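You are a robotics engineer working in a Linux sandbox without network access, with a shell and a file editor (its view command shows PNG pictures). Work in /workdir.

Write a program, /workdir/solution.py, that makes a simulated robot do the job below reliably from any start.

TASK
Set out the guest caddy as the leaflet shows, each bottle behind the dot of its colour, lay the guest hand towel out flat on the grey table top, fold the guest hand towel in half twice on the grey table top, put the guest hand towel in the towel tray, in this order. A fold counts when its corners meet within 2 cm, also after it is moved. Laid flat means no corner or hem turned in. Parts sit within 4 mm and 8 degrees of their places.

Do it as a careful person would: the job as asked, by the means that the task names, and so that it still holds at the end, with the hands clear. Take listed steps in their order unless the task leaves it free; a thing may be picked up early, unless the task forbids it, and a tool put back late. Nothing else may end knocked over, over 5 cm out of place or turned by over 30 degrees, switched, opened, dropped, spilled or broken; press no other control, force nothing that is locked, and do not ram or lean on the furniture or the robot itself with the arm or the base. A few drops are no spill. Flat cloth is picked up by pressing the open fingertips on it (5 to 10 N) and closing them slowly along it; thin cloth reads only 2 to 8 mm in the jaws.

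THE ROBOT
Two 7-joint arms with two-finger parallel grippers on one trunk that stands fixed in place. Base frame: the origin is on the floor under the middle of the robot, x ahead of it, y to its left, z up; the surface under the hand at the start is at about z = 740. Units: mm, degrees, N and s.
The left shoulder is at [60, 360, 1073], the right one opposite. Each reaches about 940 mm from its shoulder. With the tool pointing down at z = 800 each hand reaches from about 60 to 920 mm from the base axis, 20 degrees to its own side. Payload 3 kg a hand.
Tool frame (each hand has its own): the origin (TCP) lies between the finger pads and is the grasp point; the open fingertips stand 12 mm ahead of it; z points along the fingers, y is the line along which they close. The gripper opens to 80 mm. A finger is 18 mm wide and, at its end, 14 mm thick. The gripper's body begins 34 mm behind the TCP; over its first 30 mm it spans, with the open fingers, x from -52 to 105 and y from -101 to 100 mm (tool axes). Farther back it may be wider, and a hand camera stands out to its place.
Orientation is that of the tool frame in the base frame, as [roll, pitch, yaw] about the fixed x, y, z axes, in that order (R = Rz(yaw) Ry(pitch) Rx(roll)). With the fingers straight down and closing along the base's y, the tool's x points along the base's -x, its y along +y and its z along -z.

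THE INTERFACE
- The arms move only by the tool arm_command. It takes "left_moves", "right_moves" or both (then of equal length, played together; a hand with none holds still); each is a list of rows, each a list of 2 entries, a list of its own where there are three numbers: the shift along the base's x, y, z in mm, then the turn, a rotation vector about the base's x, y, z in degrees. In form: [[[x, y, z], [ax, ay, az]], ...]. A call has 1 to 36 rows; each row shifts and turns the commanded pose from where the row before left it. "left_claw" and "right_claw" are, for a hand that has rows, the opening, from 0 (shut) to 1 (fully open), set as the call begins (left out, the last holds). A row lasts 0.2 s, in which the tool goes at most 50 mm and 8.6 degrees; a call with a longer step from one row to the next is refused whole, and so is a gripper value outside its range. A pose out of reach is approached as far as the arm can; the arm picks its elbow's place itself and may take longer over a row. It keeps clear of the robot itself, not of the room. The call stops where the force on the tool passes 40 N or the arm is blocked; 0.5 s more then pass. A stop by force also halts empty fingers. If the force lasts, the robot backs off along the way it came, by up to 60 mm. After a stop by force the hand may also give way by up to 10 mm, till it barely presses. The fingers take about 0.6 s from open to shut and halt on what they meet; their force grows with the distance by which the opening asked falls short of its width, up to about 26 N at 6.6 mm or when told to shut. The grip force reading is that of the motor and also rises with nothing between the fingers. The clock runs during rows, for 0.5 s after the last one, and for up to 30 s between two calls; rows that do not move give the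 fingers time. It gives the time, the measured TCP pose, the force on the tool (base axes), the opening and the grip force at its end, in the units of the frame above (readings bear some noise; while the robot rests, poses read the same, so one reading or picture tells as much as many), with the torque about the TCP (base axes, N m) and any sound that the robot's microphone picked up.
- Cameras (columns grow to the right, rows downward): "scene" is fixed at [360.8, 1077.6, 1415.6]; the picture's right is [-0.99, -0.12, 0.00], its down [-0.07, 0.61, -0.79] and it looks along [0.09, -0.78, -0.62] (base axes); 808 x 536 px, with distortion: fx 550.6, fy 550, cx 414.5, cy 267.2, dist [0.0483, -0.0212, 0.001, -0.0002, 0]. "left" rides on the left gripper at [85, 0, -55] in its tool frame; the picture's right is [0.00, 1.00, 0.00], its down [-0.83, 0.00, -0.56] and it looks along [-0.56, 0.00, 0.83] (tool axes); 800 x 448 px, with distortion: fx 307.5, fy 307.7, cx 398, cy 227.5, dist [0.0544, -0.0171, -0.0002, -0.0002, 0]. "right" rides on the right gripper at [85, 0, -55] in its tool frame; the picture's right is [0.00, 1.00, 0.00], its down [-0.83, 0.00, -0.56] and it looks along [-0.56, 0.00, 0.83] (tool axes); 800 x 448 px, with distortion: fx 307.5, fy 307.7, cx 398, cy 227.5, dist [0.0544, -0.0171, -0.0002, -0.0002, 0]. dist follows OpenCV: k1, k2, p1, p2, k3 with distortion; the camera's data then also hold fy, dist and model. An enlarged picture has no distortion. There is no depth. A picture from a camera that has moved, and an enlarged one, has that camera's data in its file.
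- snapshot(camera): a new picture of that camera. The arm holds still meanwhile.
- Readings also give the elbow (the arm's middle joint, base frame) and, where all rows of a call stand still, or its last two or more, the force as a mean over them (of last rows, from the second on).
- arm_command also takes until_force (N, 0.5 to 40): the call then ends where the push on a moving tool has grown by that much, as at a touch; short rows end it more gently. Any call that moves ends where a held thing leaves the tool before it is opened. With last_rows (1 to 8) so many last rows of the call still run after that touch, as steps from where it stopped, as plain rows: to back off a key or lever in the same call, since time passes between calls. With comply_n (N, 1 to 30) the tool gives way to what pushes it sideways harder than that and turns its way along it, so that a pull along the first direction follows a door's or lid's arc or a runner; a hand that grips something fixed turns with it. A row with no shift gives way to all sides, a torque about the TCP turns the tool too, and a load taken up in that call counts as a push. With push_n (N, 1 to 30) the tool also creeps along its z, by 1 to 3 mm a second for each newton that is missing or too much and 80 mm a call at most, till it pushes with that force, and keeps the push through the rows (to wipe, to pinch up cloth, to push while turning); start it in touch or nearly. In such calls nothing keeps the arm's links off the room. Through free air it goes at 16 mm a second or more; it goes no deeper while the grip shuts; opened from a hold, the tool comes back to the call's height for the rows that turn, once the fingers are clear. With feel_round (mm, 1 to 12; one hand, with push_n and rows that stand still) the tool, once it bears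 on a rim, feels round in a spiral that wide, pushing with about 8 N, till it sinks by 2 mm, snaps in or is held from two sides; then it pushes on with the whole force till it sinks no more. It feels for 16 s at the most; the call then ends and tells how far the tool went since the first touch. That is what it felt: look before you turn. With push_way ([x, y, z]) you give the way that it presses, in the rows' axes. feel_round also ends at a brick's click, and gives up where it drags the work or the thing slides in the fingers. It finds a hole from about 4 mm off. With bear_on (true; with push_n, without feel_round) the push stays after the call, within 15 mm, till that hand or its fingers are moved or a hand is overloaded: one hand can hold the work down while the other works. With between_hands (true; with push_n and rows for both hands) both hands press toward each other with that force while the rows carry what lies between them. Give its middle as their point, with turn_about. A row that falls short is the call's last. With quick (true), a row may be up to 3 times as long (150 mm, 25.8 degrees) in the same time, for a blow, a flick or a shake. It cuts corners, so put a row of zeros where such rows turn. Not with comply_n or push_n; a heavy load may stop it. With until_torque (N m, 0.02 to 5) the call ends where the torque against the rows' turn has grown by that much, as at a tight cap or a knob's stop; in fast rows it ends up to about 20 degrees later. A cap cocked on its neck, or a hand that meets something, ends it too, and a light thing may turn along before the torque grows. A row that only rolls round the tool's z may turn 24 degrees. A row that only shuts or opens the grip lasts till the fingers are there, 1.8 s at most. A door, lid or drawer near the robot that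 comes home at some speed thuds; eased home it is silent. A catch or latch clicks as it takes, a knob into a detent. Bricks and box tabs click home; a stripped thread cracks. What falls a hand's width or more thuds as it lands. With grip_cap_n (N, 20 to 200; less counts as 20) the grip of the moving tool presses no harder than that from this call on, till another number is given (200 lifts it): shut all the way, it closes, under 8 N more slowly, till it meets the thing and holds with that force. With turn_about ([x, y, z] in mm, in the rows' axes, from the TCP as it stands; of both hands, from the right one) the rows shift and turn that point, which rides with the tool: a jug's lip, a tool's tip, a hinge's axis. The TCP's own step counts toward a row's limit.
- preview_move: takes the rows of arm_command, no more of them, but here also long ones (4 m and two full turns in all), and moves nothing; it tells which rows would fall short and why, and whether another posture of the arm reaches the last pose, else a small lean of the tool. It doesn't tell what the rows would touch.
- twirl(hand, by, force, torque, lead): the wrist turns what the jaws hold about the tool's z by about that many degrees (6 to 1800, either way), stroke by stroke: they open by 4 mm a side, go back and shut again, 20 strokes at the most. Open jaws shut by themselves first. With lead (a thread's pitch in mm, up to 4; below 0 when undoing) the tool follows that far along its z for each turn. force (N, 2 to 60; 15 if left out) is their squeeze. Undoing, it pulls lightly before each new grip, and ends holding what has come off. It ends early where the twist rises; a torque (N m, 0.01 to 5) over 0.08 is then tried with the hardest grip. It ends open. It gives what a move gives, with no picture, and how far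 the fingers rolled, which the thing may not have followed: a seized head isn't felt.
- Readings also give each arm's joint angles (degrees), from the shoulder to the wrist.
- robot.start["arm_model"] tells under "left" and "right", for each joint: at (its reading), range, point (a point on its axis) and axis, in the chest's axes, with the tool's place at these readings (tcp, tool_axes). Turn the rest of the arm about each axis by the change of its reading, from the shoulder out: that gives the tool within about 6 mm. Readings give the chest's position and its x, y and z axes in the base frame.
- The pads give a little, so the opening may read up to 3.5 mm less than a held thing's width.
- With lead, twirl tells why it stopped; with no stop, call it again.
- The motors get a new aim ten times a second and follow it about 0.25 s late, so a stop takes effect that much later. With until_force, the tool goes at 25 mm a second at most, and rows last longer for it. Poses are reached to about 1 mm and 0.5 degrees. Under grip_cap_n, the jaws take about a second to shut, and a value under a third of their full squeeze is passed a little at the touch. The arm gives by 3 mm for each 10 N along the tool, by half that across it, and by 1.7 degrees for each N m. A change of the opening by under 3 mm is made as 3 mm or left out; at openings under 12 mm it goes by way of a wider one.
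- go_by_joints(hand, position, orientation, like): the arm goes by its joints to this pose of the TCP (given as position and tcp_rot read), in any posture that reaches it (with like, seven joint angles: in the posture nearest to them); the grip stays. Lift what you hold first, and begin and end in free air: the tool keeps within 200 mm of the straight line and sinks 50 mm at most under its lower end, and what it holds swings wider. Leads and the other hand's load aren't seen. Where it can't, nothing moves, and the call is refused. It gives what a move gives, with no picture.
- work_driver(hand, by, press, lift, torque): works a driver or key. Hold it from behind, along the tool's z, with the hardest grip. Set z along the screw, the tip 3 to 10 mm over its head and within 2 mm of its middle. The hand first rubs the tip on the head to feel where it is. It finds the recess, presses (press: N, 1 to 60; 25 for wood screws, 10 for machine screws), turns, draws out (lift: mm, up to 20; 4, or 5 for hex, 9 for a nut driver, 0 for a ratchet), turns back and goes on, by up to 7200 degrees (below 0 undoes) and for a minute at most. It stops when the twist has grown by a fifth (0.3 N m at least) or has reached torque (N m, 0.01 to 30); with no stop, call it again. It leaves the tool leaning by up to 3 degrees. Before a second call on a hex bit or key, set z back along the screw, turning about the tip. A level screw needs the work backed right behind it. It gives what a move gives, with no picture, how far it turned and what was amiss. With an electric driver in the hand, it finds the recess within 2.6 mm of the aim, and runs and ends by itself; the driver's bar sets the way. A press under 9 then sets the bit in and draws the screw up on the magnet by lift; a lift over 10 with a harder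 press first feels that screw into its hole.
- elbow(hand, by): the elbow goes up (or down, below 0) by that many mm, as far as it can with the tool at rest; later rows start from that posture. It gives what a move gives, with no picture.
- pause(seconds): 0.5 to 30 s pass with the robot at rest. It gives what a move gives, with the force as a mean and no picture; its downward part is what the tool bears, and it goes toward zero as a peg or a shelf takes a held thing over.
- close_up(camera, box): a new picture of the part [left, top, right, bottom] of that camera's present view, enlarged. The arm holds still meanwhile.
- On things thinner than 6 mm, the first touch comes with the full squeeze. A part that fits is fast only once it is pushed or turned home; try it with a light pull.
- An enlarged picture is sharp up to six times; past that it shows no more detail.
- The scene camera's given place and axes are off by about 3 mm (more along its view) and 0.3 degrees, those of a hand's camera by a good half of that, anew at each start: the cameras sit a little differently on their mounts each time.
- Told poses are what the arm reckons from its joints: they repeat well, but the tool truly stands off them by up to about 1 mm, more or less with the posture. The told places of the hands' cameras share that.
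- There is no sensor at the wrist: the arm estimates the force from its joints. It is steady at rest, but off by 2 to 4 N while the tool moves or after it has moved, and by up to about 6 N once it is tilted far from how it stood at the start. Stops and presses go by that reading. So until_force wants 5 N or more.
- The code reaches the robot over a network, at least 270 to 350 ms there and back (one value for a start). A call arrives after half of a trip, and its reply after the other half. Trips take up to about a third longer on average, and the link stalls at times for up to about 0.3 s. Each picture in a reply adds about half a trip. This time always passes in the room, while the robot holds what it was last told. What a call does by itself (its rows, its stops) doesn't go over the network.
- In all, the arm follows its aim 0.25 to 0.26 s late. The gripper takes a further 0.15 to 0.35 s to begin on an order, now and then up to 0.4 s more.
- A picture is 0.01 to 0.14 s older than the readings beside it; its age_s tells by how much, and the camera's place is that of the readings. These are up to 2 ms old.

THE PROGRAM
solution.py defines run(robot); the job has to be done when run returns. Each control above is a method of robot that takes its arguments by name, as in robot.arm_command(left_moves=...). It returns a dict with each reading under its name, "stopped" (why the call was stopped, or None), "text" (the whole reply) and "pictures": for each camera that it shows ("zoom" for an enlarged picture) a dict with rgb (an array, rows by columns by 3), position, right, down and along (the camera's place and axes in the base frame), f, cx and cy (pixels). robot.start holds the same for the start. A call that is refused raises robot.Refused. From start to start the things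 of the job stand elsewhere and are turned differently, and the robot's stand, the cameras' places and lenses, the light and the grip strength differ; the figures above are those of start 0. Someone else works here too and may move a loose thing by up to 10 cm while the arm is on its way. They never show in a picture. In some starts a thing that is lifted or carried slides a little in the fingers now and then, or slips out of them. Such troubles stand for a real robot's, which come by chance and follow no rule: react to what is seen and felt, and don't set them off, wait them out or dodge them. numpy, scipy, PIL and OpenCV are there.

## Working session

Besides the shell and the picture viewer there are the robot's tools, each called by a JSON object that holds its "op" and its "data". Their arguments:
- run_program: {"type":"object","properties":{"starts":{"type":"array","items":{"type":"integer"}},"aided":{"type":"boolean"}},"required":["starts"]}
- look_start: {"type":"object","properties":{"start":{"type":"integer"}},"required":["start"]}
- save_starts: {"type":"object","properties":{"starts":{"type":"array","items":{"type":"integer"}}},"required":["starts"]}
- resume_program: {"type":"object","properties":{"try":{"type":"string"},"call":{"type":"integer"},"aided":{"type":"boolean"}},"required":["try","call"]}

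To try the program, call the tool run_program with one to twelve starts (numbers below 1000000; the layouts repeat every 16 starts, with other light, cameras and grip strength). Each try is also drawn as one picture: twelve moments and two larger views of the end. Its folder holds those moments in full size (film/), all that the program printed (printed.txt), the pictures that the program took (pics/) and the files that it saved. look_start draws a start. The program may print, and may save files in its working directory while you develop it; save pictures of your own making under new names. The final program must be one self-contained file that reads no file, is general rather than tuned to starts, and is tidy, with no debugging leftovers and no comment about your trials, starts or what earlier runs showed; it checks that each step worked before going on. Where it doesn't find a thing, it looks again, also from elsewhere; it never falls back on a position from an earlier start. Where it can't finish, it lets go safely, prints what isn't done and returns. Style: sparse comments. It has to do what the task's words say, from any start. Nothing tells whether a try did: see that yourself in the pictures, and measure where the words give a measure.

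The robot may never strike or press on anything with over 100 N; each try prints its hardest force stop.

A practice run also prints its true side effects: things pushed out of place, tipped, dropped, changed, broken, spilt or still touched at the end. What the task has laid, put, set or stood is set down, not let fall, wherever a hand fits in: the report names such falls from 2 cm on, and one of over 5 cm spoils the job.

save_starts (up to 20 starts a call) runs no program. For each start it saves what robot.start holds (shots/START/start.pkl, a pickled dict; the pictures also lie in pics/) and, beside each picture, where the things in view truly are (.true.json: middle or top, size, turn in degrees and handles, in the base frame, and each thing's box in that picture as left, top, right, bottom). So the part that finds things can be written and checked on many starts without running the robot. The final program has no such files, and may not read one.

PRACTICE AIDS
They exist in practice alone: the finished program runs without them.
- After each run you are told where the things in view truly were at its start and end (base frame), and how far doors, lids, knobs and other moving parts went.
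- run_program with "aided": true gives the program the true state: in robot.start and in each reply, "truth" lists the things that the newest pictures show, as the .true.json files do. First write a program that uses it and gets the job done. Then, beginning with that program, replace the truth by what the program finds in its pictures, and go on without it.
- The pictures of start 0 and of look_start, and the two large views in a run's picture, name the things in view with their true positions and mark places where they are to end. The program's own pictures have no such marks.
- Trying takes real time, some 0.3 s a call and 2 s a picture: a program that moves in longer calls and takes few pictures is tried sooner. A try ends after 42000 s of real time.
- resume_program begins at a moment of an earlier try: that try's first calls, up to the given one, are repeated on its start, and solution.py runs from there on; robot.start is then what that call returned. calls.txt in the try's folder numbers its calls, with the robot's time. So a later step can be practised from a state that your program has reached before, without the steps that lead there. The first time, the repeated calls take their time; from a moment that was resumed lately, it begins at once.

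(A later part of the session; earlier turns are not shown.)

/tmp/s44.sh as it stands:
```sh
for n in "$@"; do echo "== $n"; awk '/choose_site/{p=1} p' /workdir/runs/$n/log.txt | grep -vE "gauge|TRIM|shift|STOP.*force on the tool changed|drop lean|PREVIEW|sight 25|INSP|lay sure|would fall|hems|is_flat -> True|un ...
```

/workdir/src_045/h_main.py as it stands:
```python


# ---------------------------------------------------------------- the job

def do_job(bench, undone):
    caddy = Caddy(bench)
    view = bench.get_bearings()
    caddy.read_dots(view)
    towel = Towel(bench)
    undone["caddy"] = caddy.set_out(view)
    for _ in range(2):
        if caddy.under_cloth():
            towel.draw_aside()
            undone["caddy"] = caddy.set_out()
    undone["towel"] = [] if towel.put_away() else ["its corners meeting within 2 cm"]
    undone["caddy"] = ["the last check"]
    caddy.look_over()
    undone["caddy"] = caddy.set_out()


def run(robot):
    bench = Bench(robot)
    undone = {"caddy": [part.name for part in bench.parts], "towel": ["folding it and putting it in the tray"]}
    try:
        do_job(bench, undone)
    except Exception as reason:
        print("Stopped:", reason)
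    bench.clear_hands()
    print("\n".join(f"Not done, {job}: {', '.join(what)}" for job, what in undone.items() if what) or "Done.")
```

```bash
cd /workdir; cat src/g_towel.py | sed -n 420,810p; cat src/h_main.py
```

```text
        else:
            hanging = trailing(HANDS, half, self.near + (farther, 0), AHEAD, LENGTH)[0]
            reached = all(strain(hand, pose) < math.inf for hand, pose in hanging.items())
            origin, length = self.near + (farther * reached, 0), self.short_length() if doubled else LENGTH
            steps = trailing(HANDS, half, origin, AHEAD, LENGTH + (0, -10, 10)[self.relays % 3], LENGTH - length)
            self.hint = level_quad(origin, length - 20)[:2], -2
        steps = [clear_of(self.bench.blocks(), step) for step in steps]
        if not (self.carry(*swing(self.held(HANDS), steps[0]), step=35) and self.carry(*steps[1:])):
            return self.put_down()
        self.note(origin + (length / 2, 0), 1, 180.0 * two_hems)
        return self.release(HANDS, 32, -36 * AHEAD)

    def shake_out(self, outline):
        """Lets the towel hang from one hand, and trails it down."""
        seen = self.layers == 4 and outline.is_rectangle(*SHAPES[2], self.hem_end) and self.inspect(outline)
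        poses = seen and self.take_corner(seen[0], seen[2], TOP_CORNER._replace(outer=TOP_CORNER.outer - 1.5))
        if not poses:
            poses = self.plain_grip(outline, outline.points[np.argmax(outline.points @ (1, self.sideways))])
            if not poses:
                raise GiveUp("the towel is out of reach")
            if not self.pleat(poses):
                return
        (hand, pose), self.crosswise = *self.held(poses).items(), 0
        self.note(self.near + (180, 0))
        lifted, steps = [eased({hand: moved(pose, z=z)}) for z in (60, 300)], self.diagonal(hand)
        if not (self.carry(*lifted, *swing(lifted[1], steps[0]), step=35) and self.carry(*steps[1:])):
            return self.put_down()
        self.release(poses)

    def drag(self, outline, spot, shift):
        """Draws the cloth near the spot over the table."""
        poses = self.plain_grip(outline, spot)
        if poses and self.pleat(poses):
            lifted = raised(self.held(poses), 12)
            self.carry(lifted, eased({hand: moved(pose, shift) for hand, pose in lifted.items()}), step=15)
            self.release(poses, 70)
        return poses is not None

    def draw_in(self, outline, first, second):
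        """Draws a hem that can't be pinched to where both hands have room at it."""
        blocks, ends, shifts = self.bench.blocks(), np.array([first.at, second.at]), lattice((-160, 160), (-160, 160), step=20)
        places, body = ends + shifts[:, None], outline.points[::10] + 0.7 * shifts[:, None]
        room, clear = (np.min([block.beside(points) for block in blocks], (0, 2)) for points in (places, body))
        outside = places - places.clip((max(self.bench.edge + 50, 385), -270), (700, 270))
        cost = (norm(shifts, axis=1) + 3 * norm(outside, axis=2).sum(1) + 4 * (70 - room).clip(0) + 4 * (10 - clear).clip(0)
                + 8 * (self.bench.edge + 15 - body[..., 0].min(1)).clip(0))
        shift = shifts[np.argmin(cost + 1000 * (norm(shifts, axis=1) < 35))]
        self.hint = ends + shift, -2.5
        return self.drag(outline, ends.mean(0) + 65 * left_of(unit(second.at - first.at)), shift + 30 * unit(shift))

    def draw_aside(self):
        """Draws the towel away from the caddy, and off the parts that it covers."""
        outline, middle = self.look(), self.bench.caddy[:2, 3]
        nearest = outline.points[norm(outline.points - middle, axis=1).argmin()]
        away = unit(unit(outline.middle - nearest) + (0, 1))
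        self.drag(outline, nearest + 95 * unit(outline.middle - nearest), 130 * away)

    def peel(self, ends):
        """One try at laying a towel that is folded once by its upper hem."""
        pinch = TOP_LAYER._replace(outer=TOP_LAYER.outer + self.lift, from_side=TOP_LAYER.from_side + 5 * self.tries)
        self.upper_hem, self.tries = None, self.tries + 1
        poses = next(filter(self.hover, self.hem_grips(*hem_between(*ends), pinch)), None)
        if not (poses and self.pinch(poses, pinch)):
            self.lift -= 1.5
        elif max(map(self.arms.gap, HANDS)) > 7.3:
            self.lift += 2.5
            self.release(HANDS, pinch.gap)
        else:
            self.lay(poses, farther=15)

    def lay_by_hem(self, outline):
        """One try at laying the towel by its likeliest hem; False if none can be reached."""
        (spots, weight), self.hint = self.hint, ([], 0)

        def doubt(hem):
            return hem[0] + weight * all(any(norm(end.at - spot) < 75 for spot in spots) for end in hem[1:])

        pinch, longest = deeper(SINGLE, self.misses), 345 if self.crosswise > 1 else math.inf
        hems = sorted((hem for hem in outline.hems() if norm(hem[1].at - hem[2].at) < longest), key=doubt)[:8]
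        almost_flat = outline.is_rectangle(LENGTH - 15, WIDTH, 40)
        if almost_flat:
            far_hem, near_hem = (hem_between(*ends) for ends in outline.quad().reshape(2, 2, 2))
            hems = [hem for hem in hems if hem[0] < 4.5 and norm(hem[1].at - hem[2].at) < 345] + [(4.5, *near_hem), (4.5, *far_hem)]
        for hem in hems:
            ends, second_best = hem[1:], doubt(hem) > doubt(hems[0]) + 0.7
            if second_best and (outline.area < 0.75 or self.crosswise > 1) and self.slides < 2:
                self.slides += 1
                if self.draw_in(outline, *hems[0][1:]):
                    return True
            poses = next(filter(self.hover, self.hem_grips(*ends, pinch)), None)
            if poses:
                self.slides, self.hint = 0, ([end.at for end in ends], 2 * self.misses - 1)
                if self.pinch(poses, pinch):
                    self.hint = [], 0
                    thickness = (min if almost_flat and self.relays < 3 else max)(map(self.arms.gap, HANDS))
                    self.lay(poses, thickness > 5.55 or doubt(hem) > 6)
                return True
        self.slides += 1
        return almost_flat and self.slides < 3 and self.draw_in(outline, *near_hem)

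    def spread(self, outline):
        """One round toward a flat towel."""
        if self.layers == 4 and self.tries < 5 and outline.is_rectangle(*SHAPES[2], self.hem_end):
            return self.unfold(outline)
        halved = self.layers == 2 or outline.is_rectangle(*SHAPES[1])
        ends = halved and self.tries < 4 and (self.upper_hem or outline.end_corners(self.hem_end))
        if ends:
            return self.peel(ends)
        layered = self.layers == 4 or any(outline.is_rectangle(*SHAPES[1], ahead) for ahead in (0, 90))
        missed = self.misses > 3 or self.misses and outline.points[:, 0].min() < self.bench.edge
        self.relays = self.relays + 1 if outline.area > 0.85 else 0
        if layered or missed or self.relays > 5 or not self.lay_by_hem(outline):
            self.misses = self.slides = 0
            self.shake_out(outline)

    # ---- folding

    def take_hem(self, stroke, pinch):
        """Looks at two corners again from above them, and pinches them; gives the distance between them."""
        inward = across(stroke.starts, midway(stroke.targets) - midway(stroke.starts))
        corners = self.sight(stroke.starts, -inward, pinch.layers, 30)
        if not corners:
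            return None
        poses = {hand: pinching(hand, corners[hand], facing(corners)[hand], inward, pinch, stroke.pitches[hand]) for hand in HANDS}
        if not self.pinch(poses, pinch):
            return None
        if min(map(self.arms.gap, HANDS)) < 2.4 * pinch.taken:
            self.misses += 1
            return self.release(HANDS, pinch.gap)
        return norm(np.subtract(*corners.values()))

    def turn_over(self, strokes, pinch, length, aim):
        """Carries a hem over the towel's middle; in the first fold the whole towel is drawn along to the far end of the site.
        It aims by the corners that it sees at the targets. Gives the stroke as it was done, if it was."""
        pinch = deeper(pinch, self.misses)
        stroke = next((s for s in strokes if s.cost < math.inf and self.hover(s.picks, s.drops)), None)
        span = stroke and self.take_hem(stroke, pinch)
        self.idle = 0 if span else self.idle + 1
        if not span:
            return None
        targets = stroke.targets
        onward = across(targets, midway(targets) - midway(stroke.starts))
        flap, low = length / 2 - pinch.in_jaws, TABLE + 6 + 12 * pinch.taken

        def over(back, z, roll=0):
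            corners, along = aim(targets, span), facing(targets)
            poses = {hand: on_hem(hand, corners[hand] + pinch.from_side * along[hand] - back * onward, along[hand],
                                  onward, z + roll / 4, stroke.pitches[hand], -roll) for hand in HANDS}
            return eased(poses, onward) if z > low + 30 else poses

        def arc(along, up, roll=0):
            return over(length / 2 - along * flap, low + up * flap, roll)

        def can_tip(roll):
            poses = arc(1, 0, roll)
            return (sum(strain(hand, pose) + crowding(pose, 50, self.bench.blocks()) for hand, pose in poses.items()) < 20
                    and self.arms.can_follow(together(poses)))

        peel = [{hand: moved(pose, 15 * onward, 40) for hand, pose in self.held(HANDS).items()}]
        peel += [over(back, TABLE + z) for back, z in ((271, 195), (211, 234), (178, 175))] if pinch.layers == 1 else [
            arc(-0.55, 0.65), arc(-0.05, 0.92)]
        for steps, within in ((peel, 70), (None, 25)):
            if not self.carry(*(steps or (arc(0.4, 0.8), arc(0.64, 0.5), arc(0.82, 0.25)))):
                return self.put_down()
            targets = self.sight(targets, onward, pinch.layers, within) or targets
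            onward = across(targets, onward)
        # A single hem is tipped forward, or it may fall back on itself.
        roll = next(filter(can_tip, (22, 15, 8) if pinch.layers == 1 else ()), 0)
        if not self.carry(arc(0.95, 0.06, roll), arc(1, 0, roll), arc(1, 0, roll), step=15):
            return self.put_down()
        self.release(HANDS, pinch.gap + 6, 0.7 * roll * onward)
        self.note(midway(targets) - length / 4 * onward, 2 * pinch.layers)
        return stroke._replace(targets=targets)

    def gauge(self, hand, target, normals, layers):
        """Along the two normals: how far the top layer's corner, and how far the outermost, lie beyond the target."""
        view = self.eyes.look(hand)
        top = top_corner(view, target, normals, layers)
        outer = Outline(view, layers).square_corner(target, heading(normals.sum(0)), 50)
        return None if top is None or outer is None else (normals @ (top - target), normals @ (outer - target))

    def allowance(self):
        """When patience is at an end, a less neat towel is put away rather than none."""
        late = self.arms.now["t"] - PATIENCE
        return MEET if late < 0 else 1.3 * MEET if late < 300 else 2 * MEET

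    def judge(self, stroke, lead):
        """From the upper hem after the first fold: how far apart corners lie, or will after the second."""
        targets, along, onward = stroke.targets, facing(stroke.targets), across(stroke.targets, AHEAD)
        normals = {hand: np.array([onward, -along[hand]]) for hand in HANDS}
        self.arms.follow(together(eased({hand: on_hem(hand, targets[hand] + (55, -22) @ normals[hand], along[hand], onward,
                                                      TABLE + 135, stroke.pitches[hand]) for hand in HANDS})), gap=80)
        seen = {hand: self.gauge(hand, targets[hand], normals[hand], 2) for hand in HANDS}
        if not all(seen.values()):
            return math.inf
        self.upper_hem = [targets[hand] + (seen[hand][1][0], seen[hand][0][1] + 6) @ normals[hand] for hand in ("right", "left")]
        staying, turning = (seen[hand][0] + (1.5, 2) for hand in (lead, OTHER[lead]))
        upper = vec(0.2 * staying[0] + 0.75 * turning[0], 21 - 0.4 * staying[1])
        self.set_aside = staying[1]
        return max(norm(staying) + 3, norm(upper), norm(turning) - 2)

    def first_fold(self, outline):
        lead = "left" if self.sideways > 0 else "right"

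        def aim(targets, span):
            along, onward = facing(targets)[OTHER[lead]], across(targets, AHEAD)
            slack = max(1, norm(np.subtract(*targets.values())) - span)
            # A thin grip holds less of the hem.
            ahead = {hand: np.interp(self.arms.gap(hand), (3.1, 4.3), (7, 0)) for hand in HANDS}
            return {hand: targets[hand] + (SET_ASIDE + sense * slack / 2) * along + (ahead[hand] - short) * onward
                    for hand, sense, short in ((lead, -1, 8), (OTHER[lead], 1, 19))}

        stroke = self.turn_over(self.first_strokes(outline.quad(), self.far, self.bench.blocks()), SINGLE, LENGTH, aim)
        return 1 if stroke and self.judge(stroke, lead) < self.allowance() else 0

    def second_fold(self, outline):
        def aim(targets, span):
            # Carrying the packet will shift its upper half toward the hem end.
            return {hand: corner - (4, (self.set_aside - 7) * self.sideways) for hand, corner in respaced(targets, span - 2).items()}

        stroke = self.turn_over(self.second_strokes(outline.quad(), self.sideways, self.bench.blocks()), DOUBLE, WIDTH, aim)
        if not stroke:
            return 1
        lowest = max(stroke.targets.values(), key=lambda corner: corner[0]) - (0, self.set_aside * self.sideways)
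        self.apart["table"] = self.square_up(self.look(4), self.allowance() - 2, lowest)
        return 2 if self.apart["table"] < self.allowance() else 0

    # ---- the packet

    def in_tray(self, points):
        local = carry(np.linalg.inv(self.bench.tray), at_height(points, TABLE))[..., :2]
        return bool((np.abs(local) < TRAY_ROOM + 4).all())

    def floor(self, xy):
        return TRAY_FLOOR if self.in_tray(xy) else TABLE

    def ways_to_move(self, outline, middle, directions):
        """(cost, way, pinch, steps): the hem end is pinched, lifted till the packet hangs, and trailed down."""
        quad, blocks = outline.quad(self.hem_end), self.bench.blocks(hollow=True)
        along, under = unit(quad[1] - quad[0]), self.floor(outline.middle) - TABLE
        inward, hanging, end = left_of(along), FOLDED_LENGTH - PACKET.in_jaws, FOLDED_LENGTH / 2 - PACKET.in_jaws - 8
        aside = self.sideways * (norm(quad[1] - quad[0]) / 2 - 55)
        spot = quad[:2].mean(0) + aside * along
        for hand, sense, onward in itertools.product(HANDS, (1, -1), directions):
            picks = [moved(pinching(hand, spot, sense * along, inward, PACKET, pitch), z=under) for pitch in range(-18, 19, 6)]
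            cost, pick = min(((strain(hand, pose) + abs(pose[4:] @ along) + pinch_room(pose, PACKET, blocks), pose)
                              for pose in picks), key=cost_of)
            yaw = easy_yaw(hand, middle, pick[3] + heading(onward) - heading(-inward) + 4 * self.sideways)
            steps = [eased({hand: moved(pick, (back * hanging + 25) * inward, up * hanging + 35)})
                     for back, up in ((0.03, 0), (0.2, 0.5), (0.4, 1.2))]
            steps += [eased({hand: tips_at(middle + (aside - 14 * self.sideways) * left_of(onward) + (end - back * hanging) * onward,
                                           TRAY_FLOOR + 28 + up * hanging, yaw)}, onward)
                      for back, up in ((1.05, 1.25), (1.03, 0.88), (0.82, 0.65), (0.42, 0.3), (0.18, 0.08), (0, 0))]
            cost += sum(strain(hand, step[hand]) + 0.2 * norm(step[hand][4:]) for step in steps[3:]) / 3 + 0.05 * abs(yaw - pick[3])
            yield cost + norm(steps[-1][hand][4:]), onward, {hand: pick}, steps

    def transfer(self, outline, middle, directions):
        """Moves the packet, to lie there with its hem end toward one of the directions."""
        ways = sorted(self.ways_to_move(outline, middle, directions), key=cost_of)
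        onward, poses, steps = next((w[1:] for w in ways if w[0] < math.inf and self.hover(w[2], *w[3])), (None,) * 3)
        taken = poses and self.pinch(poses, PACKET)
        self.idle = 0 if taken else self.idle + 1
        if not taken:
            return False
        if not (self.carry(*steps[:4]) and self.arms.hold(poses, 3) and self.carry(*steps[4:])):
            return self.put_down()
        self.release(poses, 80)
        self.note(middle, 4, heading(onward))
        return True

    def open_corner(self, outline):
        """Where the packet's two open sides meet, and their normals."""
        quad = outline.quad(self.hem_end)
        onward = unit(quad[0] - quad[3] + quad[1] - quad[2])
        return quad[int(self.sideways > 0)], np.array([onward, self.sideways * left_of(onward)])

    def inspect(self, outline):
        """Where the packet's top corner lies, the way from there to the outermost, and the normals."""
        (corner, normals), rated = self.open_corner(outline), []
        for hand, yaw, slant in itertools.product(HANDS, range(0, 360, 30), (0, 12, 24)):
            pose = looking(vec(corner - 5 * normals.sum(0), TABLE + 20), 210, easy_yaw(hand, corner, yaw), slant)
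            rated.append((strain(hand, pose) + slant + 0.1 * abs(wrap(yaw - azimuth(hand, corner))), hand, pose))
        _, hand, pose = min(rated, key=cost_of)
        self.bench.park(OTHER[hand])
        self.arms.travel(hand, pose, self.bench.headroom(), gap=80)
        seen = self.gauge(hand, corner, normals, 4)
        return seen and (corner + seen[0] @ normals, (seen[1] - seen[0]) @ normals, normals)

    def take_corner(self, corner, normals, pinch):
        """Pinches the packet's long open side near this corner. Gives the hand's pose, False for a miss, None if no hand fits."""
        (onward, outward), rated = normals, []
        blocks, under = self.bench.blocks(hollow=True), self.floor(corner) - TABLE
        for hand, sense, pitch in itertools.product(HANDS, (1, -1), range(-24, 25, 8)):
            pose = pinching(hand, corner + (sense - 1) * pinch.from_side * onward, -sense * onward, -outward, pinch, pitch)
            pose = moved(pose, z=under)
            rated.append((strain(hand, pose) + 0.4 * abs(pitch) + pinch_room(pose, pinch, blocks, 5), {hand: pose}))
        poses = next((poses for cost, poses in sorted(rated, key=cost_of)[:5] if cost < math.inf and self.hover(poses)), None)
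        return poses and self.pinch(poses, pinch) and poses

    def square_up(self, outline, wanted, lowest=None):
        """How far apart the four corners lie, if need be after a tug at the top one. The lowest can't be seen."""
        lift, tugs, overhang = 0.0, 0, 0.0
        for tries in range(4):
            seen = outline.is_rectangle(*SHAPES[2], self.hem_end) and self.inspect(outline)
            if not seen:
                return math.inf
            corner, beyond, normals = seen
            if lowest is not None and not tries:
                overhang = norm(corner + beyond - lowest) - 5
            stowed = self.in_tray(corner)
            short, inward = normals @ beyond - (0, 0.5 if stowed else 2)
            apart = max(short, math.hypot(0.75 * short, inward), overhang)
            useful = overhang < wanted and apart < 2 * MEET and (stowed or short > 10 or not tugs and apart >= self.allowance())
            if apart < wanted + 2 * tugs or not useful or tugs == 2 or tries == 3:
                return apart
            poses = self.take_corner(corner, normals, TOP_CORNER._replace(outer=TOP_CORNER.outer + lift))
            single = poses and max(map(self.arms.gap, poses)) < 7.5
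            lift += 0 if single else 2.5 if poses else -2
            if single:
                tugs += 1
                (hand, pose), shift = *self.held(poses).items(), (0.7, 0.8) * (normals @ beyond) @ normals
                self.carry(*[{hand: moved(pose, share * shift, z)} for share, z in ((0, 8), (1, 8), (1, 4))], step=4)
            if poses:
                self.release(poses, TOP_CORNER.gap + 6)
            outline = self.look(4)

    def unfold(self, outline):
        """One round toward undoing the second fold, on the table."""
        (corner, normals), pinch = self.open_corner(outline), TOP_HALF._replace(outer=TOP_HALF.outer + self.lift)
        tries = self.tries = self.tries + 1
        poses = None if self.in_tray(outline.middle) else self.take_corner(corner, normals, pinch)
        if poses is None:
            self.transfer(outline, self.far + (-FOLDED_LENGTH / 2, self.sideways * (WIDTH / 4 - 20 * min(tries, 2))), [AHEAD])
            self.tries = tries
            return
        gap = max(map(self.arms.gap, poses)) if poses else 0
        if not 5.8 < gap < 10.7:
            self.lift += 2 if gap > 9 else -2
            return poses and self.release(poses, pinch.gap)
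        (hand, pose), back, blocks = *self.held(poses).items(), -normals[1], self.bench.blocks()
        self.carry(*[clear_of(blocks, eased({hand: moved(pose, far * back, z)}))
                     for far, z in ((10, 30), (50, 78), (110, 95), (170, 70), (205, 22), (220, 3))])
        self.note(outline.middle + 90 * back, 2, heading(normals[0]))
        room = crowding(moved(self.arms.pose(hand), 45 * back), 40, blocks) < math.inf
        self.release(poses, 40, 45 * room * back)

    def stow(self, outline):
        self.bench.find_tray()
        tray = self.bench.tray[:2]
        if not self.transfer(self.look(4), tray[:, 3], [tray[:, 0], -tray[:, 0]]):
            return 2
        outline = self.look(4)
        if not self.in_tray(outline.points):
            return 2
        self.apart["tray"] = self.square_up(outline, self.allowance() - 4.5)
        return 3 if self.apart["tray"] < self.allowance() else 0

    def is_flat(self, outline):
        """A corner that is turned in takes a little from the area. The limit gives way, as the cameras' scale isn't exact."""
        flat = outline.area > self.least_area
        self.least_area -= 0.005 * (not flat)
        return flat

    def advance(self, folds):
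        """Takes the next step with a towel that should have so many folds; gives how many it has then, 3 once it is stowed."""
        outline = self.look(self.layers)
        if self.idle > 3:
            self.idle = 0
            self.choose_site()
        elif outline.is_rectangle(*SHAPES[folds], self.hem_end * (folds == 2)) and (folds or self.is_flat(outline)):
            self.relays = 0
            return (self.first_fold, self.second_fold, self.stow)[folds](outline)
        self.spread(outline)
        return 0

    def put_away(self):
        """Begins again whenever a fold isn't neat. True if the corners met, on the table and in the tray."""
        self.choose_site()
        folds = 0
        while folds < 3:
            if self.arms.now["t"] > PATIENCE + 500 + 70 * folds:
                raise GiveUp("the towel doesn't come out neatly folded")
            folds = self.advance(folds)
        return max(self.apart.values()) < MEET


# ---------------------------------------------------------------- the job

def do_job(bench, undone):
    view = bench.get_bearings()
    caddy, towel = Caddy(bench), Towel(bench)
    caddy.read_dots(view)
    undone["caddy"] = caddy.set_out(view)
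    for _ in range(2):
        if caddy.under_cloth():
            towel.draw_aside()
            undone["caddy"] = caddy.set_out()
    undone["towel"] = [] if towel.put_away() else ["its corners meeting within 2 cm"]
    undone["caddy"] = ["the last check"]
    caddy.look_over()
    undone["caddy"] = caddy.set_out()


def run(robot):
    bench = Bench(robot)
    undone = {"caddy": [part.name for part in bench.parts], "towel": ["folding it and putting it in the tray"]}
    try:
        do_job(bench, undone)
    except Exception as reason:
        print("Stopped:", reason)
    bench.clear_hands()
    print("\n".join(f"Not done, {job}: {', '.join(what)}" for job, what in undone.items() if what) or "Done.")
```

```bash
cd /workdir; bash /tmp/s44.sh 047_start307 047_start309 047_start310
```

```text
== 047_start307
368 choose_site -> None [403.9 218.5] [603.9 178.5] 1 edge 288 ;382 look a0.30 [182,188,199,231];403 True L1/1 d34 gap[4.6,3.1];412 taut 125.83 ;440 look a0.99 [416,297,412,296];461 True L1/1 d34 gap[4.3,4.6]
479 ERR1 0 [-107,4,12] [-61,14,22];490 look a0.49 [189,291,207,303];517 False L2/1 d48 gap[5.3,0.0];529 look a0.48 [189,293,203,295];554 False L2/1 d48 gap[5.5,0.0];568 look a0.47 [185,291,203,295];588 True L2/1 d48 gap[6.5,4.3];602 taut 190.26 ;602 crosswise_site -> [423.9 268.5] ;626 look a0.35 False;649 True L1/1 d34 gap[4.6,3.8];657 taut 114.84 ;686 look a0.86 [356,297,412,250];708 True L1/1 d34 gap[2.9,3.4]; lay short;714 taut 104.81 ;739 look a0.65 [235,299,282,300];762 True L1/1 d34 gap[7.2,5.3]; lay short;769 taut 134.47 ;794 look a0.42 [169,303,167,309];816 True L1/1 d34 gap[15.6,6.0]; lay short;821 taut 134.43 ; STOP 397 824 (right hand): the held thing left the tool;847 put_down -> False ;851 look a0.37 False;883 True L1/1 d34 gap[6.5,10.8]; lay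 short;894 taut 143.61 ;919 look a0.42 [120,372,200,299];941 True L1/1 d34 gap[6.7,5.3]; lay short;948 taut 129.34 ;973 look a0.33 [105,333,110,351];995 True L1/1 d34 gap[5.8,7.7]; lay short;1002 taut 125.41 ;1026 look a0.34 [120,310,132,354];1048 True L1/1 d34 gap[5.8,10.1]; lay short;1056 taut 135.22 ;1080 look a0.35 [111,316,137,350];1102 True L1/1 d34 gap[12.7,6.5]; lay short;1110 taut 141.92 ;1134 look a0.34 [118,317,129,355];1156 True L1/1 d34 gap[6.7,5.5]; lay short;1164 taut 140.79 ;1188 look a0.35 [125,316,126,360];1210 True L1/1 d34 gap[13.7,6.7]; lay short;1217 taut 118.64 ;1243 look a0.34 [128,379,107,311];1259 pleat -> True [11.0];1268 drag -> True ;1271 look a0.36 [133,364,125,288];1292 True L1/1 d34 gap[6.7,5.8]; lay short;1301 taut 139.89 ;1325 look a0.30 False; STOP 585 1346 (left hand): the held thing left the tool;1351 True L1/1 d34 gap[9.1,10.8]; lay short;1358 taut 122.52 ;1382 look a0.30 [131,331,102,333];1398 pleat -> True [5.0];1407 drag -> True ;1410 look a0.31 [93,356,87,346];1431 True L1/1 d34 gap[9.6,9.1]; lay short;1440 taut 139.74 ;1455 GIVEUP time;1467 set_out -> [] 
1467 DONE {'caddy': [],'towel': ['its corners meeting within 2 cm']};
== 047_start309
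350 choose_site -> None [ 422.2 -228.7] [ 622.2 -228.7] -1 edge 386 ;358 look a0.32 [189,193,201,242];389 pleat -> True [9.9];398 drag -> True ;410 look a0.32 [244,198,147,225];434 True L1/1 d34 gap[4.8,4.8];442 taut 123.73 ;467 look a0.99 [416,297,414,294];491 True L1/1 d34 gap[4.6,4.4]
508 ERR1 0 [-6,11,10] [23,18,7];520 look a0.51 [206,300,212,301];543 True L2/1 d48 gap[5.3,5.5];549 taut 126.97 ;581 look a1.00 [418,297,412,295];605 True L1/1 d34 gap[4.6,8.7]
623 ERR1 0 [-4,10,13] [23,16,7];635 look a0.51 [209,300,214,303];658 True L2/1 d48 gap[4.8,6.0];664 taut 127.13 ;690 look a0.99 [412,298,411,290];713 True L1/1 d34 gap[4.8,4.8]
731 ERR1 0 [-5,11,7] [18,16,1];742 look a0.51 [208,303,211,301];765 True L2/1 d48 gap[4.4,4.8];772 taut 129.10 ;798 look a0.99 [416,297,417,291];822 True L1/1 d34 gap[4.6,4.4]
840 ERR1 1 [-6,12,7] [17,15,1];851 look a0.51 [207,303,208,302];885 True L2/2 d56 gap[6.4,4.6];908 look a0.49 [207,286,209,285];917 look a0.49 [207,286,209,285];929 look a0.49 [207,285,210,285];937 look a0.49 [206,285,208,284];944 choose_site -> None [ 446.2 -228.7] [ 646.2 -228.7] -1 edge 386 cpu2;965 True L2/1 d48 gap[3.7,4.1];971 taut 130.41 ; SHORT 452 975 left hand out of reach,approached as far as the arm can row 12 (row 12: the arm is stretched; ; SHORT 454 977 left hand out of reach,approached as far as the arm can row 1 (row 1: the arm is stretched; sh;989 put_down -> False ;1002 look a0.74 [315,293,293,302];1020 pleat -> True [4.8];1030 drag -> True ;1035 look a0.52 [247,191,269,305];1059 True L1/1 d34 gap[3.0,4.1];1074 taut 178.94 ;1074 crosswise_site -> [ 466.2 -138.7] ;1103 look a0.79 [258,378,271,374];1136 True L1/1 d34 gap[4.1,3.7];1145 taut 116.44 ; SHORT 516 1149 left hand out of reach,approached as far as the arm can row 12 (row 12: the arm is stretched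;; SHORT 518 1152 left hand out of reach,approached as far as the arm can row 1 (row 1: the arm is stretched; s;1164 put_down -> False ;1182 look a0.74 [316,297,308,294];1200 pleat -> True [4.4];1209 drag -> True ;1214 look a0.48 [204,213,281,294];1235 True L1/1 d34 gap[4.6,2.5];1246 taut 132.80 ; SHORT 555 1250 left hand out of reach,approached as far as the arm can row 12 (row 12: the arm is stretched;; SHORT 557 1252 left hand out of reach,approached as far as the arm can row 1 (row 1: the arm is stretched; s;1264 put_down -> False ;1280 look a0.66 [297,298,252,302];1297 pleat -> True [10.6];1306 drag -> True ;1308 look a0.47 [252,179,232,306];1331 True L1/1 d34 gap[4.8,5.8]; lay short;1338 taut 134.01 ;1362 look a0.44 [183,297,168,309];1383 True L1/1 d34 gap[4.6,3.0];1389 taut 132.51 ; SHORT 609 1393 left hand out of reach,approached as far as the arm can row 12 (row 12: the arm is stretched;; SHORT 611 1395 left hand out of reach,approached as far as the arm can row 1 (row 1: the arm is stretched; s;1407 put_down -> False ;1424 look a0.79 [331,299,313,305];1446 True L1/1 d34 gap[6.2,4.6]; lay short;1453 taut 133.61 ;1467 GIVEUP time;1482 set_out -> [] 
1482 DONE {'caddy': [],'towel': ['its corners meeting within 2 cm']};
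== 047_start310
513 choose_site -> None [411.5 21.2] [611.5 21.2] 1 edge 384 cpu3;520 look a0.30 [182,181,198,234];548 True L1/1 d34 gap[4.4,3.6];557 taut 123.98 ;586 look a0.99 [414,296,411,295];606 True L1/1 d34 gap[2.8,2.8]
624 ERR1 0 [-9,9,12] [21,39,0];633 look a0.51 [194,309,204,303];656 True L2/1 d48 gap[4.8,10.0];671 look a0.49 [185,308,201,300];691 True L2/1 d48 gap[4.0,4.6];697 taut 129.70 ;725 look a0.97 [411,297,408,289];725 is_flat -> False ;745 True L1/1 d34 gap[3.0,4.2];751 taut 124.59 ;777 look a0.99 [411,297,415,293];798 True L1/1 d34 gap[3.2,4.4]
816 ERR1 0 [-20,7,5] [-15,16,19];826 look a0.51 [207,300,213,303];847 True L2/1 d48 gap[3.6,3.2];853 taut 123.38 ;884 look a0.97 [411,296,407,289];884 is_flat -> False ;905 True L1/1 d34 gap[4.8,4.0];911 taut 127.20 ;937 look a0.98 [410,297,414,292];959 True L1/1 d34 gap[4.4,4.4]
976 ERR1 0 [-14,6,5] [-11,14,7];987 look a0.51 [206,303,207,304];1008 True L2/1 d48 gap[4.4,4.4];1015 taut 123.54 ;1039 look a0.99 [406,296,410,295];1060 True L1/1 d34 gap[4.8,4.2]
1077 ERR1 0 [-12,6,4] [12,41,4];1089 look a0.51 [198,306,206,305];1109 True L2/1 d48 gap[5.0,4.4];1116 taut 122.92 ;1140 look a1.00 [414,295,412,295];1162 True L1/1 d34 gap[3.2,4.0]
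1180 ERR1 0 [-5,-1,6] [-43,7,22];1191 look a0.48 [187,296,206,303];1212 True L2/1 d48 gap[2.8,4.6];1218 taut 117.10 ;1244 look a1.00 [414,297,412,295];1266 True L1/1 d34 gap[4.8,4.0]
1284 ERR1 0 [-14,8,4] [-5,18,6];1293 look a0.51 [199,309,207,304];1314 True L2/1 d48 gap[5.6,4.4];1320 taut 124.75 ;1345 look a0.99 [414,298,411,296];1367 True L1/1 d34 gap[3.4,3.2]
1385 ERR1 0 [-4,1,6] [-38,8,21];1394 look a0.49 [185,303,205,304];1416 True L2/1 d48 gap[3.0,5.0];1421 taut 122.23 ;1447 look a0.99 [410,296,411,292];1469 True L1/1 d34 gap[4.2,4.8]
1488 ERR1 0 [-11,9,3] [7,17,6];1488 GIVEUP time;1508 set_out -> [] 
1508 DONE {'caddy': [],'towel': ['its corners meeting within 2 cm']};
```

```bash
cd /workdir; bash /tmp/s44.sh 047_start312 047_start316 047_start317
```

```text
== 047_start312
351 choose_site -> None [347.5 5.6] [547.5 5.6] 1 edge 336 cpu3;356 look a0.30 [236,182,180,209];372 pleat -> True [10.0];380 drag -> True ;383 look a0.32 False;408 True L1/1 d34 gap[4.9,4.9];417 taut 125.22 ;441 look a0.94 [385,298,412,293];462 True L1/1 d34 gap[4.8,3.2];468 taut 129.98 ;494 look a0.95 [394,289,412,291];515 True L1/1 d34 gap[4.9,3.1];522 taut 134.47 ;546 look a0.95 [390,292,409,292];567 True L1/1 d34 gap[4.9,3.1];573 taut 128.65 ;597 look a0.94 [383,301,410,294];618 True L1/1 d34 gap[5.1,3.2];624 taut 130.52 ;649 look a0.94 [393,285,411,292];670 True L1/1 d34 gap[4.8,3.2];678 taut 130.45 ;705 look a0.93 [393,293,393,291];728 pleat -> True [4.9];746 shake_out -> None ;757 look a0.49 False;779 True L1/1 d34 gap[4.4,5.8]; lay short;792 taut 188.41 ;792 crosswise_site -> [367.5 55.6] ;814 look a0.52 [264,250,227,430];835 True L1/1 d34 gap[4.8,4.6];843 taut 127.63 ;868 look a0.96 [378,301,415,295];889 True L1/1 d34 gap[3.2,4.4];895 taut 128.68 ;920 look a0.96 [390,294,416,293];940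 True L1/1 d34 gap[3.7,4.2];947 taut 127.68 ;973 look a0.97 [393,296,415,295];992 True L1/1 d34 gap[3.6,4.2];998 taut 129.35 ;1022 look a0.97 [393,293,416,294];1043 True L1/1 d34 gap[3.6,4.2];1049 taut 129.09 ;1073 look a0.97 [388,298,414,294];1093 True L1/1 d34 gap[4.2,4.4];1099 taut 127.10 ;1123 look a0.97 [389,296,412,291];1152 pleat -> True [4.8];1171 shake_out -> None ;1183 look a0.35 False;1204 True L1/1 d34 gap[4.9,4.8]; lay short;1216 taut 156.24 ;1216 crosswise_site -> [367.5 55.6] ;1240 look a0.55 False;1261 True L1/1 d34 gap[10.5,4.9]; lay short;1272 taut 186.53 ;1272 crosswise_site -> [367.5 55.6] ;1298 look a0.53 False;1320 True L1/1 d34 gap[5.4,7.8]; lay short;1326 taut 115.63 ;1350 look a0.35 [192,316,119,325];1373 True L1/1 d34 gap[3.2,10.4]; lay short;1381 taut 149.21 ;1381 crosswise_site -> [367.5 55.6] ;1405 look a0.55 [268,333,136,359];1427 True L1/1 d34 gap[5.6,4.6]; lay short;1437 taut 132.50 ;1451 GIVEUP time;1467 set_out -> [] 
1467 DONE {'caddy': [],'towel': ['its corners meeting within 2 cm']};
== 047_start316
374 choose_site -> None [364.7 169. ] [564.7 129. ] 1 edge 289 cpu2;384 look a0.32 [190,193,197,241];412 True L1/1 d34 gap[4.7,4.8];422 taut 128.25 ;447 look a1.00 [412,298,416,296];469 True L1/1 d34 gap[4.0,4.7]
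486 ERR1 0 [-51,9,31] [-54,14,19];496 look a0.50 [208,294,205,300];522 False L2/1 d48 gap[0.0,3.0];532 look a0.49 [203,293,201,295];557 False L2/1 d48 gap[0.0,3.0];570 look a0.49 [204,296,201,294];596 False L2/1 d48 gap[0.0,0.0];607 look a0.49 [208,295,201,297];632 False L2/1 d48 gap[0.0,0.0];644 look a0.49 [203,295,201,295];660 pleat -> True [14.9];683 shake_out -> None ;687 look a0.33 [210,172,229,177];710 True L1/1 d34 gap[3.2,4.4]; lay short;719 taut 112.45 ;749 look a0.47 False;771 True L1/1 d34 gap[5.1,4.4]; lay short;784 taut 170.28 ;784 crosswise_site -> [384.7 219. ] ; STOP 383 793 (left hand): the force on the tool passed its limit at 70 N (the readings are from after the s;799 put_down -> False ;813 look a0.72 [245,322,247,376];830 pleat -> True [4.3];838 drag -> True ;841 look a0.53 [273,285,178,326];862 True L1/1 d34 gap[2.9,6.8]; lay short;869 taut 126.41 ;892 look a0.52 [151,377,153,396];913 True L1/1 d34 gap[5.5,14.1]; lay short;924 taut 187.32 ;924 crosswise_site -> [384.7 219. ] ;950 look a0.47 [151,408,134,382]; STOP 446 968 (left hand): the held thing left the tool;973 True L1/1 d34 gap[2.3,5.0];979 taut 122.42 ;1006 look a0.36 False;1028 True L1/1 d34 gap[6.1,3.1]; lay short;1035 taut 123.54 ;1064 look a0.38 False; STOP 484 1081 (left hand): the force on the tool passed its limit at 43 N (the readings are from after the ;1086 True L1/1 d34 gap[6.9,4.0]; lay short;1093 taut 142.74 ;1117 look a0.35 [96,347,122,367];1140 True L1/1 d34 gap[4.3,4.5];1154 taut 187.72 ;1154 crosswise_site -> [384.7 219. ] ;1186 look a0.49 [295,233,275,377];1214 True L1/1 d34 gap[4.8,4.1];1220 taut 127.73 ;1251 look a1.00 [417,298,416,292];1273 True L1/1 d34 gap[3.1,5.3]
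1292 ERR1 1 [-4,9,3] [9,14,10];1303 look a0.50 [205,305,206,301];1329 True L2/2 d56 gap[6.7,6.7];1374 True L4/1 d44 gap[5.3]
1386 ERR2 False 21.7 [[-5,8,6],[11,9,4],[6,-11,24]] 22;1404 True L4/2 d60 gap[13.8];1426 True L4/2 d60 gap[9.5];1443 look a0.43 [117,301,205,309];1464 True L2/1 d48 gap[4.9,5.7];1470 taut 122.56 ;1487 GIVEUP time;1502 set_out -> [] 
1502 DONE {'caddy': [],'towel': ['its corners meeting within 2 cm']};
== 047_start317
485 choose_site -> None [215. 40.8] [415. 40.8] 1 edge 187 cpu3;490 look a0.31 [186,196,188,228];506 pleat -> True [12.0];515 drag -> True ;517 look a0.39 [202,201,269,233];542 True L1/1 d34 gap[4.4,4.4];550 taut 128.19 ;586 look a1.01 [416,296,416,298];608 True L1/1 d34 gap[4.2,4.4]; sight 70 None jaw [[[5,-2,19]],[[12,1,10]]] [4.2,4.2]
626 ERR1 0 [-60,11,15] [-37,16,24];639 look a0.50 [199,295,206,302];664 False L2/1 d48 gap[5.5,0.0];676 look a0.49 [199,294,197,300];701 False L2/1 d48 gap[4.8,0.0];714 look a0.49 [199,294,199,301];740 False L2/1 d48 gap[9.9,0.0];753 look a0.41 [167,294,168,299];774 True L2/1 d48 gap[7.8,3.4];789 look a0.32 [137,289,132,300];810 True L1/1 d34 gap[3.1,4.4];817 taut 130.26 ;848 look a1.01 [419,303,419,289];872 True L1/1 d34 gap[3.4,4.0]; sight 70 None jaw [[[11,0,-3]],[[7,-1,-3]]] [3.1,4.0]
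889 ERR1 0 [-12,-3,5] [-27,18,0];899 look a0.52 [218,297,209,304];919 True L2/1 d48 gap[5.5,4.4];925 taut 122.39 ;951 look a0.54 False;971 True L1/1 d34 gap[3.4,3.1];983 taut 188.07 ;983 crosswise_site -> [235. 90.8] ;1009 look a0.41 False;1030 True L1/1 d34 gap[4.2,3.1];1038 taut 120.28 ;1067 look a0.85 [298,390,310,293]; STOP 512 1077 (left hand): the arm was blocked (arm near the robot's body);1088 True L1/1 d34 gap[3.4,3.4];1095 taut 113.99 ;1121 look a0.84 [299,354,321,285];1151 True L1/1 d34 gap[4.2,2.9];1158 taut 134.85 ;1184 look a0.98 [394,301,415,294];1206 True L1/1 d34 gap[4.2,2.7];1213 taut 130.70 ;1241 look a0.97 [390,301,415,292];1262 True L1/1 d34 gap[4.6,4.2];1268 taut 127.44 ;1295 look a0.97 [393,301,419,290];1317 True L1/1 d34 gap[4.4,2.7];1323 taut 129.88 ;1352 look a0.99 [404,304,416,294];1373 True L1/1 d34 gap[4.4,4.4]; sight 70 None jaw [[[15,-1,18]],[[13,1,9]]] [4.4,4.2]
1392 ERR1 1 [0,12,14] [8,16,14];1401 look a0.52 [212,307,209,301];1433 True L2/2 d56 gap[7.6,15.3];1483 True L4/1 d44 gap[3.4];1490 GIVEUP time;1508 set_out -> [] 
1508 DONE {'caddy': [],'towel': ['its corners meeting within 2 cm']};
```

```bash
cd /workdir; bash /tmp/s44.sh 047_start304 047_start305 047_start306 047_start311 047_start313 047_start318
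```

```text
== 047_start304
530 choose_site -> None [370.9 271.2] [570.9 231.2] 1 edge 287 ;541 look a0.29 [186,179,194,233];563 pleat -> True [7.0];575 drag -> True ;578 look a0.37 False;602 True L1/1 d34 gap[4.5,4.5];611 taut 126.14 ;637 look a1.00 [417,296,413,298];659 True L1/1 d34 gap[4.5,3.2]
676 ERR1 1 [-2,8,12] [1,14,6];689 look a0.50 [206,304,206,301];715 True L2/2 d56 gap[7.0,10.6];766 True L4/1 d44 gap[3.2]
778 ERR2 False 22.5 [[-2,8,10],[-12,22,18],[-8,1,32]] 25;794 True L4/2 d60 gap[7.4];806 look a0.43 False;826 True L2/1 d48 gap[6.4,6.1];832 taut 124.50 ;861 look a0.91 [384,299,381,294];882 True L1/1 d34 gap[3.8,5.1];888 taut 126.69 ;919 look a1.00 [416,298,414,296];942 True L1/1 d34 gap[4.5,4.5]
959 ERR1 1 [-9,11,10] [10,18,16];970 look a0.51 [210,308,208,304];1001 True L2/2 d56 gap[7.4,8.6]
1034 ERR2 True 16.4 [[-8,12,9],[-5,16,15],[-16,7,29]] 17;1061 True L4/4 d66 gap[16.0];1078 transfer -> True 
1086 TRAY True 11.8 [[-2,11,15],[7,12,19],[3,2,28]] 13;1112 set_out -> [] 
1112 DONE {'caddy': [],'towel': []};
== 047_start305
342 choose_site -> None [422.2 11.8] [622.2 11.8] 1 edge 386 cpu3;349 look a0.32 False;369 True L1/1 d34 gap[4.5,4.9];377 taut 123.68 ;401 look a0.98 [407,297,410,291];422 True L1/1 d34 gap[4.9,5.2]
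440 ERR1 1 [-2,9,4] [2,13,18];451 look a0.51 [209,301,207,300];479 True L2/2 d56 gap[7.3,10.8]
509 ERR2 True 18.8 [[-1,9,8],[0,15,13],[-5,-2,28]] 18;538 True L4/4 d66 gap[17.8];554 transfer -> True ;583 True L4/1 d44 gap[4.2]
598 TRAY True 12.3 [[-2,9,14],[6,8,18],[0,-1,32]] 11;614 set_out -> [] 
614 DONE {'caddy': [],'towel': []};
== 047_start306
364 choose_site -> None [373.4 -12.4] [573.4 -12.4] 1 edge 337 cpu3;370 look a0.31 [187,192,199,241];392 True L1/1 d34 gap[4.6,4.4];401 taut 126.76 ;425 look a1.00 [417,297,414,295];449 True L1/1 d34 gap[4.6,4.6]
466 ERR1 0 [-55,12,15] [-47,14,14];477 look a0.50 [200,295,207,301];501 False L2/1 d48 gap[0.0,0.0];511 look a0.49 [196,293,194,299];537 False L2/1 d48 gap[7.1,0.0];548 look a0.46 [181,292,192,296];573 False L2/1 d48 gap[4.6,0.0];586 look a0.38 [146,292,168,302];607 True L2/1 d48 gap[4.1,3.9];621 taut 188.59 ;621 crosswise_site -> [393.4 37.6] ;648 look a0.42 [252,205,260,425];670 True L1/1 d34 gap[3.0,4.8];678 taut 118.80 ;703 look a0.90 [367,299,414,269];725 True L1/1 d34 gap[3.0,5.1];732 taut 131.58 ;762 look a0.98 [409,297,413,289];784 True L1/1 d34 gap[3.5,4.6]
802 ERR1 1 [-2,14,3] [7,15,7];812 look a0.51 [211,305,202,303];844 True L2/2 d56 gap[7.1,10.6]
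873 ERR2 True 19.3 [[-2,14,6],[-4,17,14],[-7,-4,33]] 21;903 True L4/4 d66 gap[17.5];919 transfer -> True ;945 True L4/1 d44 gap[4.6]
958 TRAY True 17.4 [[9,10,13],[9,6,19],[5,-8,33]] 18;973 set_out -> [] 
973 DONE {'caddy': [],'towel': []};
== 047_start311
352 choose_site -> None [356.2 56.3] [556.2 56.3] 1 edge 336 cpu3;367 look a0.31 [190,188,200,240];393 True L1/1 d34 gap[4.8,7.6]; lay short;403 taut 127.11 ;429 look a0.71 [296,293,290,304];449 True L1/1 d34 gap[4.6,4.8];455 taut 127.57 ;480 look a1.00 [418,298,416,297];504 True L1/1 d34 gap[3.9,5.6]
521 ERR1 0 [-6,14,1] [23,21,10];535 look a0.52 [216,300,207,303];557 True L2/1 d48 gap[9.2,4.8];573 look a0.50 [200,311,203,301];596 True L2/1 d48 gap[6.2,6.4];602 taut 127.52 ;629 look a0.99 [416,299,414,294];649 True L1/1 d34 gap[3.2,4.8]
667 ERR1 0 [-103,18,11] [-64,14,12];677 look a0.48 [189,290,206,303];703 False L2/1 d48 gap[4.5,0.0];713 look a0.47 [186,290,204,292];739 False L2/1 d48 gap[4.9,0.0];752 look a0.45 [163,294,202,297];775 True L2/1 d48 gap[4.8,3.8];789 taut 188.37 ;789 crosswise_site -> [376.2 106.3] ;814 look a0.43 [245,199,263,423];843 True L1/1 d34 gap[4.6,7.7]; lay short;850 taut 108.57 ;875 look a0.71 [298,294,276,307];896 True L1/1 d34 gap[4.6,4.8];903 taut 130.63 ;927 look a1.01 [416,298,417,298];949 True L1/1 d34 gap[3.9,6.4]
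967 ERR1 1 [-9,11,4] [10,15,9];978 look a0.52 [211,308,207,304];1000 True L2/2 d56 gap[7.4,6.4];1053 True L4/1 d44 gap[3.4]
1065 ERR2 True 18.5 [[-10,10,7],[-6,17,12],[-6,0,32]] 18;1093 True L4/4 d66 gap[16.0];1108 transfer -> True ;1136 True L4/1 d44 gap[3.4];1170 True L4/1 d44 gap[5.5]
1184 TRAY True 11.0 [[-2,11,13],[-2,12,19],[-1,3,35]] 12;1204 set_out -> [] 
1204 DONE {'caddy': [],'towel': []};
== 047_start313
433 choose_site -> None [365.9 36.8] [565.9 36.8] 1 edge 338 cpu3;441 look a0.31 [239,195,177,197];463 True L1/1 d34 gap[4.6,5.3];473 taut 125.33 ;500 look a1.00 [416,296,413,292];521 True L1/1 d34 gap[6.1,4.9]
537 ERR1 1 [-4,14,6] [4,16,10];548 look a0.51 [210,305,204,301];569 True L2/2 d56 gap[7.2,12.2]
601 ERR2 True 18.8 [[-4,14,8],[-7,18,21],[-9,2,28]] 19;629 True L4/4 d66 gap[17.9];645 transfer -> True ;670 True L4/1 d44 gap[3.0]
682 TRAY True 12.9 [[-2,16,15],[-4,14,26],[-8,4,37]] 16;694 set_out -> [] 
694 DONE {'caddy': [],'towel': []};
== 047_start318
415 choose_site -> None [369.2 235. ] [569.2 195. ] 1 edge 237 ;433 look a0.30 [185,180,194,229];460 True L1/1 d34 gap[5.8,7.6]; lay short;469 taut 123.63 ;496 look a0.72 [298,296,292,308];514 pleat -> True [6.5];523 drag -> True ;526 look a0.56 [295,243,222,300];550 True L1/1 d34 gap[7.2,5.8]; lay short;556 taut 131.46 ;583 look a0.39 [159,298,158,311];604 True L1/1 d34 gap[4.7,4.0];609 taut 128.58 ;635 look a0.95 [398,306,396,292];635 is_flat -> False ;656 True L1/1 d34 gap[5.0,2.9];662 taut 130.43 ;688 look a0.96 [395,304,397,296];688 is_flat -> False ;711 True L1/1 d34 gap[5.0,4.7];718 taut 128.88 ;743 look a1.00 [409,300,415,298];766 True L1/1 d34 gap[4.7,4.3]
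783 ERR1 0 [-2,14,6] [20,19,6];794 look a0.52 [212,305,208,303];816 True L2/1 d48 gap[11.2,3.2];832 look a0.51 [204,308,204,303];855 True L2/1 d48 gap[8.6,6.8];870 look a0.49 [202,308,200,302];892 True L2/1 d48 gap[6.5,4.3];898 taut 118.42 ;930 look a0.93 [384,301,386,303];954 True L1/1 d34 gap[4.7,6.5];961 taut 134.25 ;987 look a1.00 [417,302,415,291];1011 True L1/1 d34 gap[3.2,5.0]
1030 ERR1 1 [-7,11,6] [7,16,12];1040 look a0.51 [211,307,206,302];1070 True L2/2 d56 gap[7.9,11.9]
1101 ERR2 True 16.3 [[-7,11,8],[-6,17,13],[-11,2,31]] 18;1130 True L4/4 d66 gap[17.3];1144 transfer -> True ;1169 True L4/1 d44 gap[4.3]
1182 TRAY True 11.5 [[-3,15,13],[-3,19,18],[-5,8,32]] 19;1196 set_out -> [] 
1196 DONE {'caddy': [],'towel': []};
```

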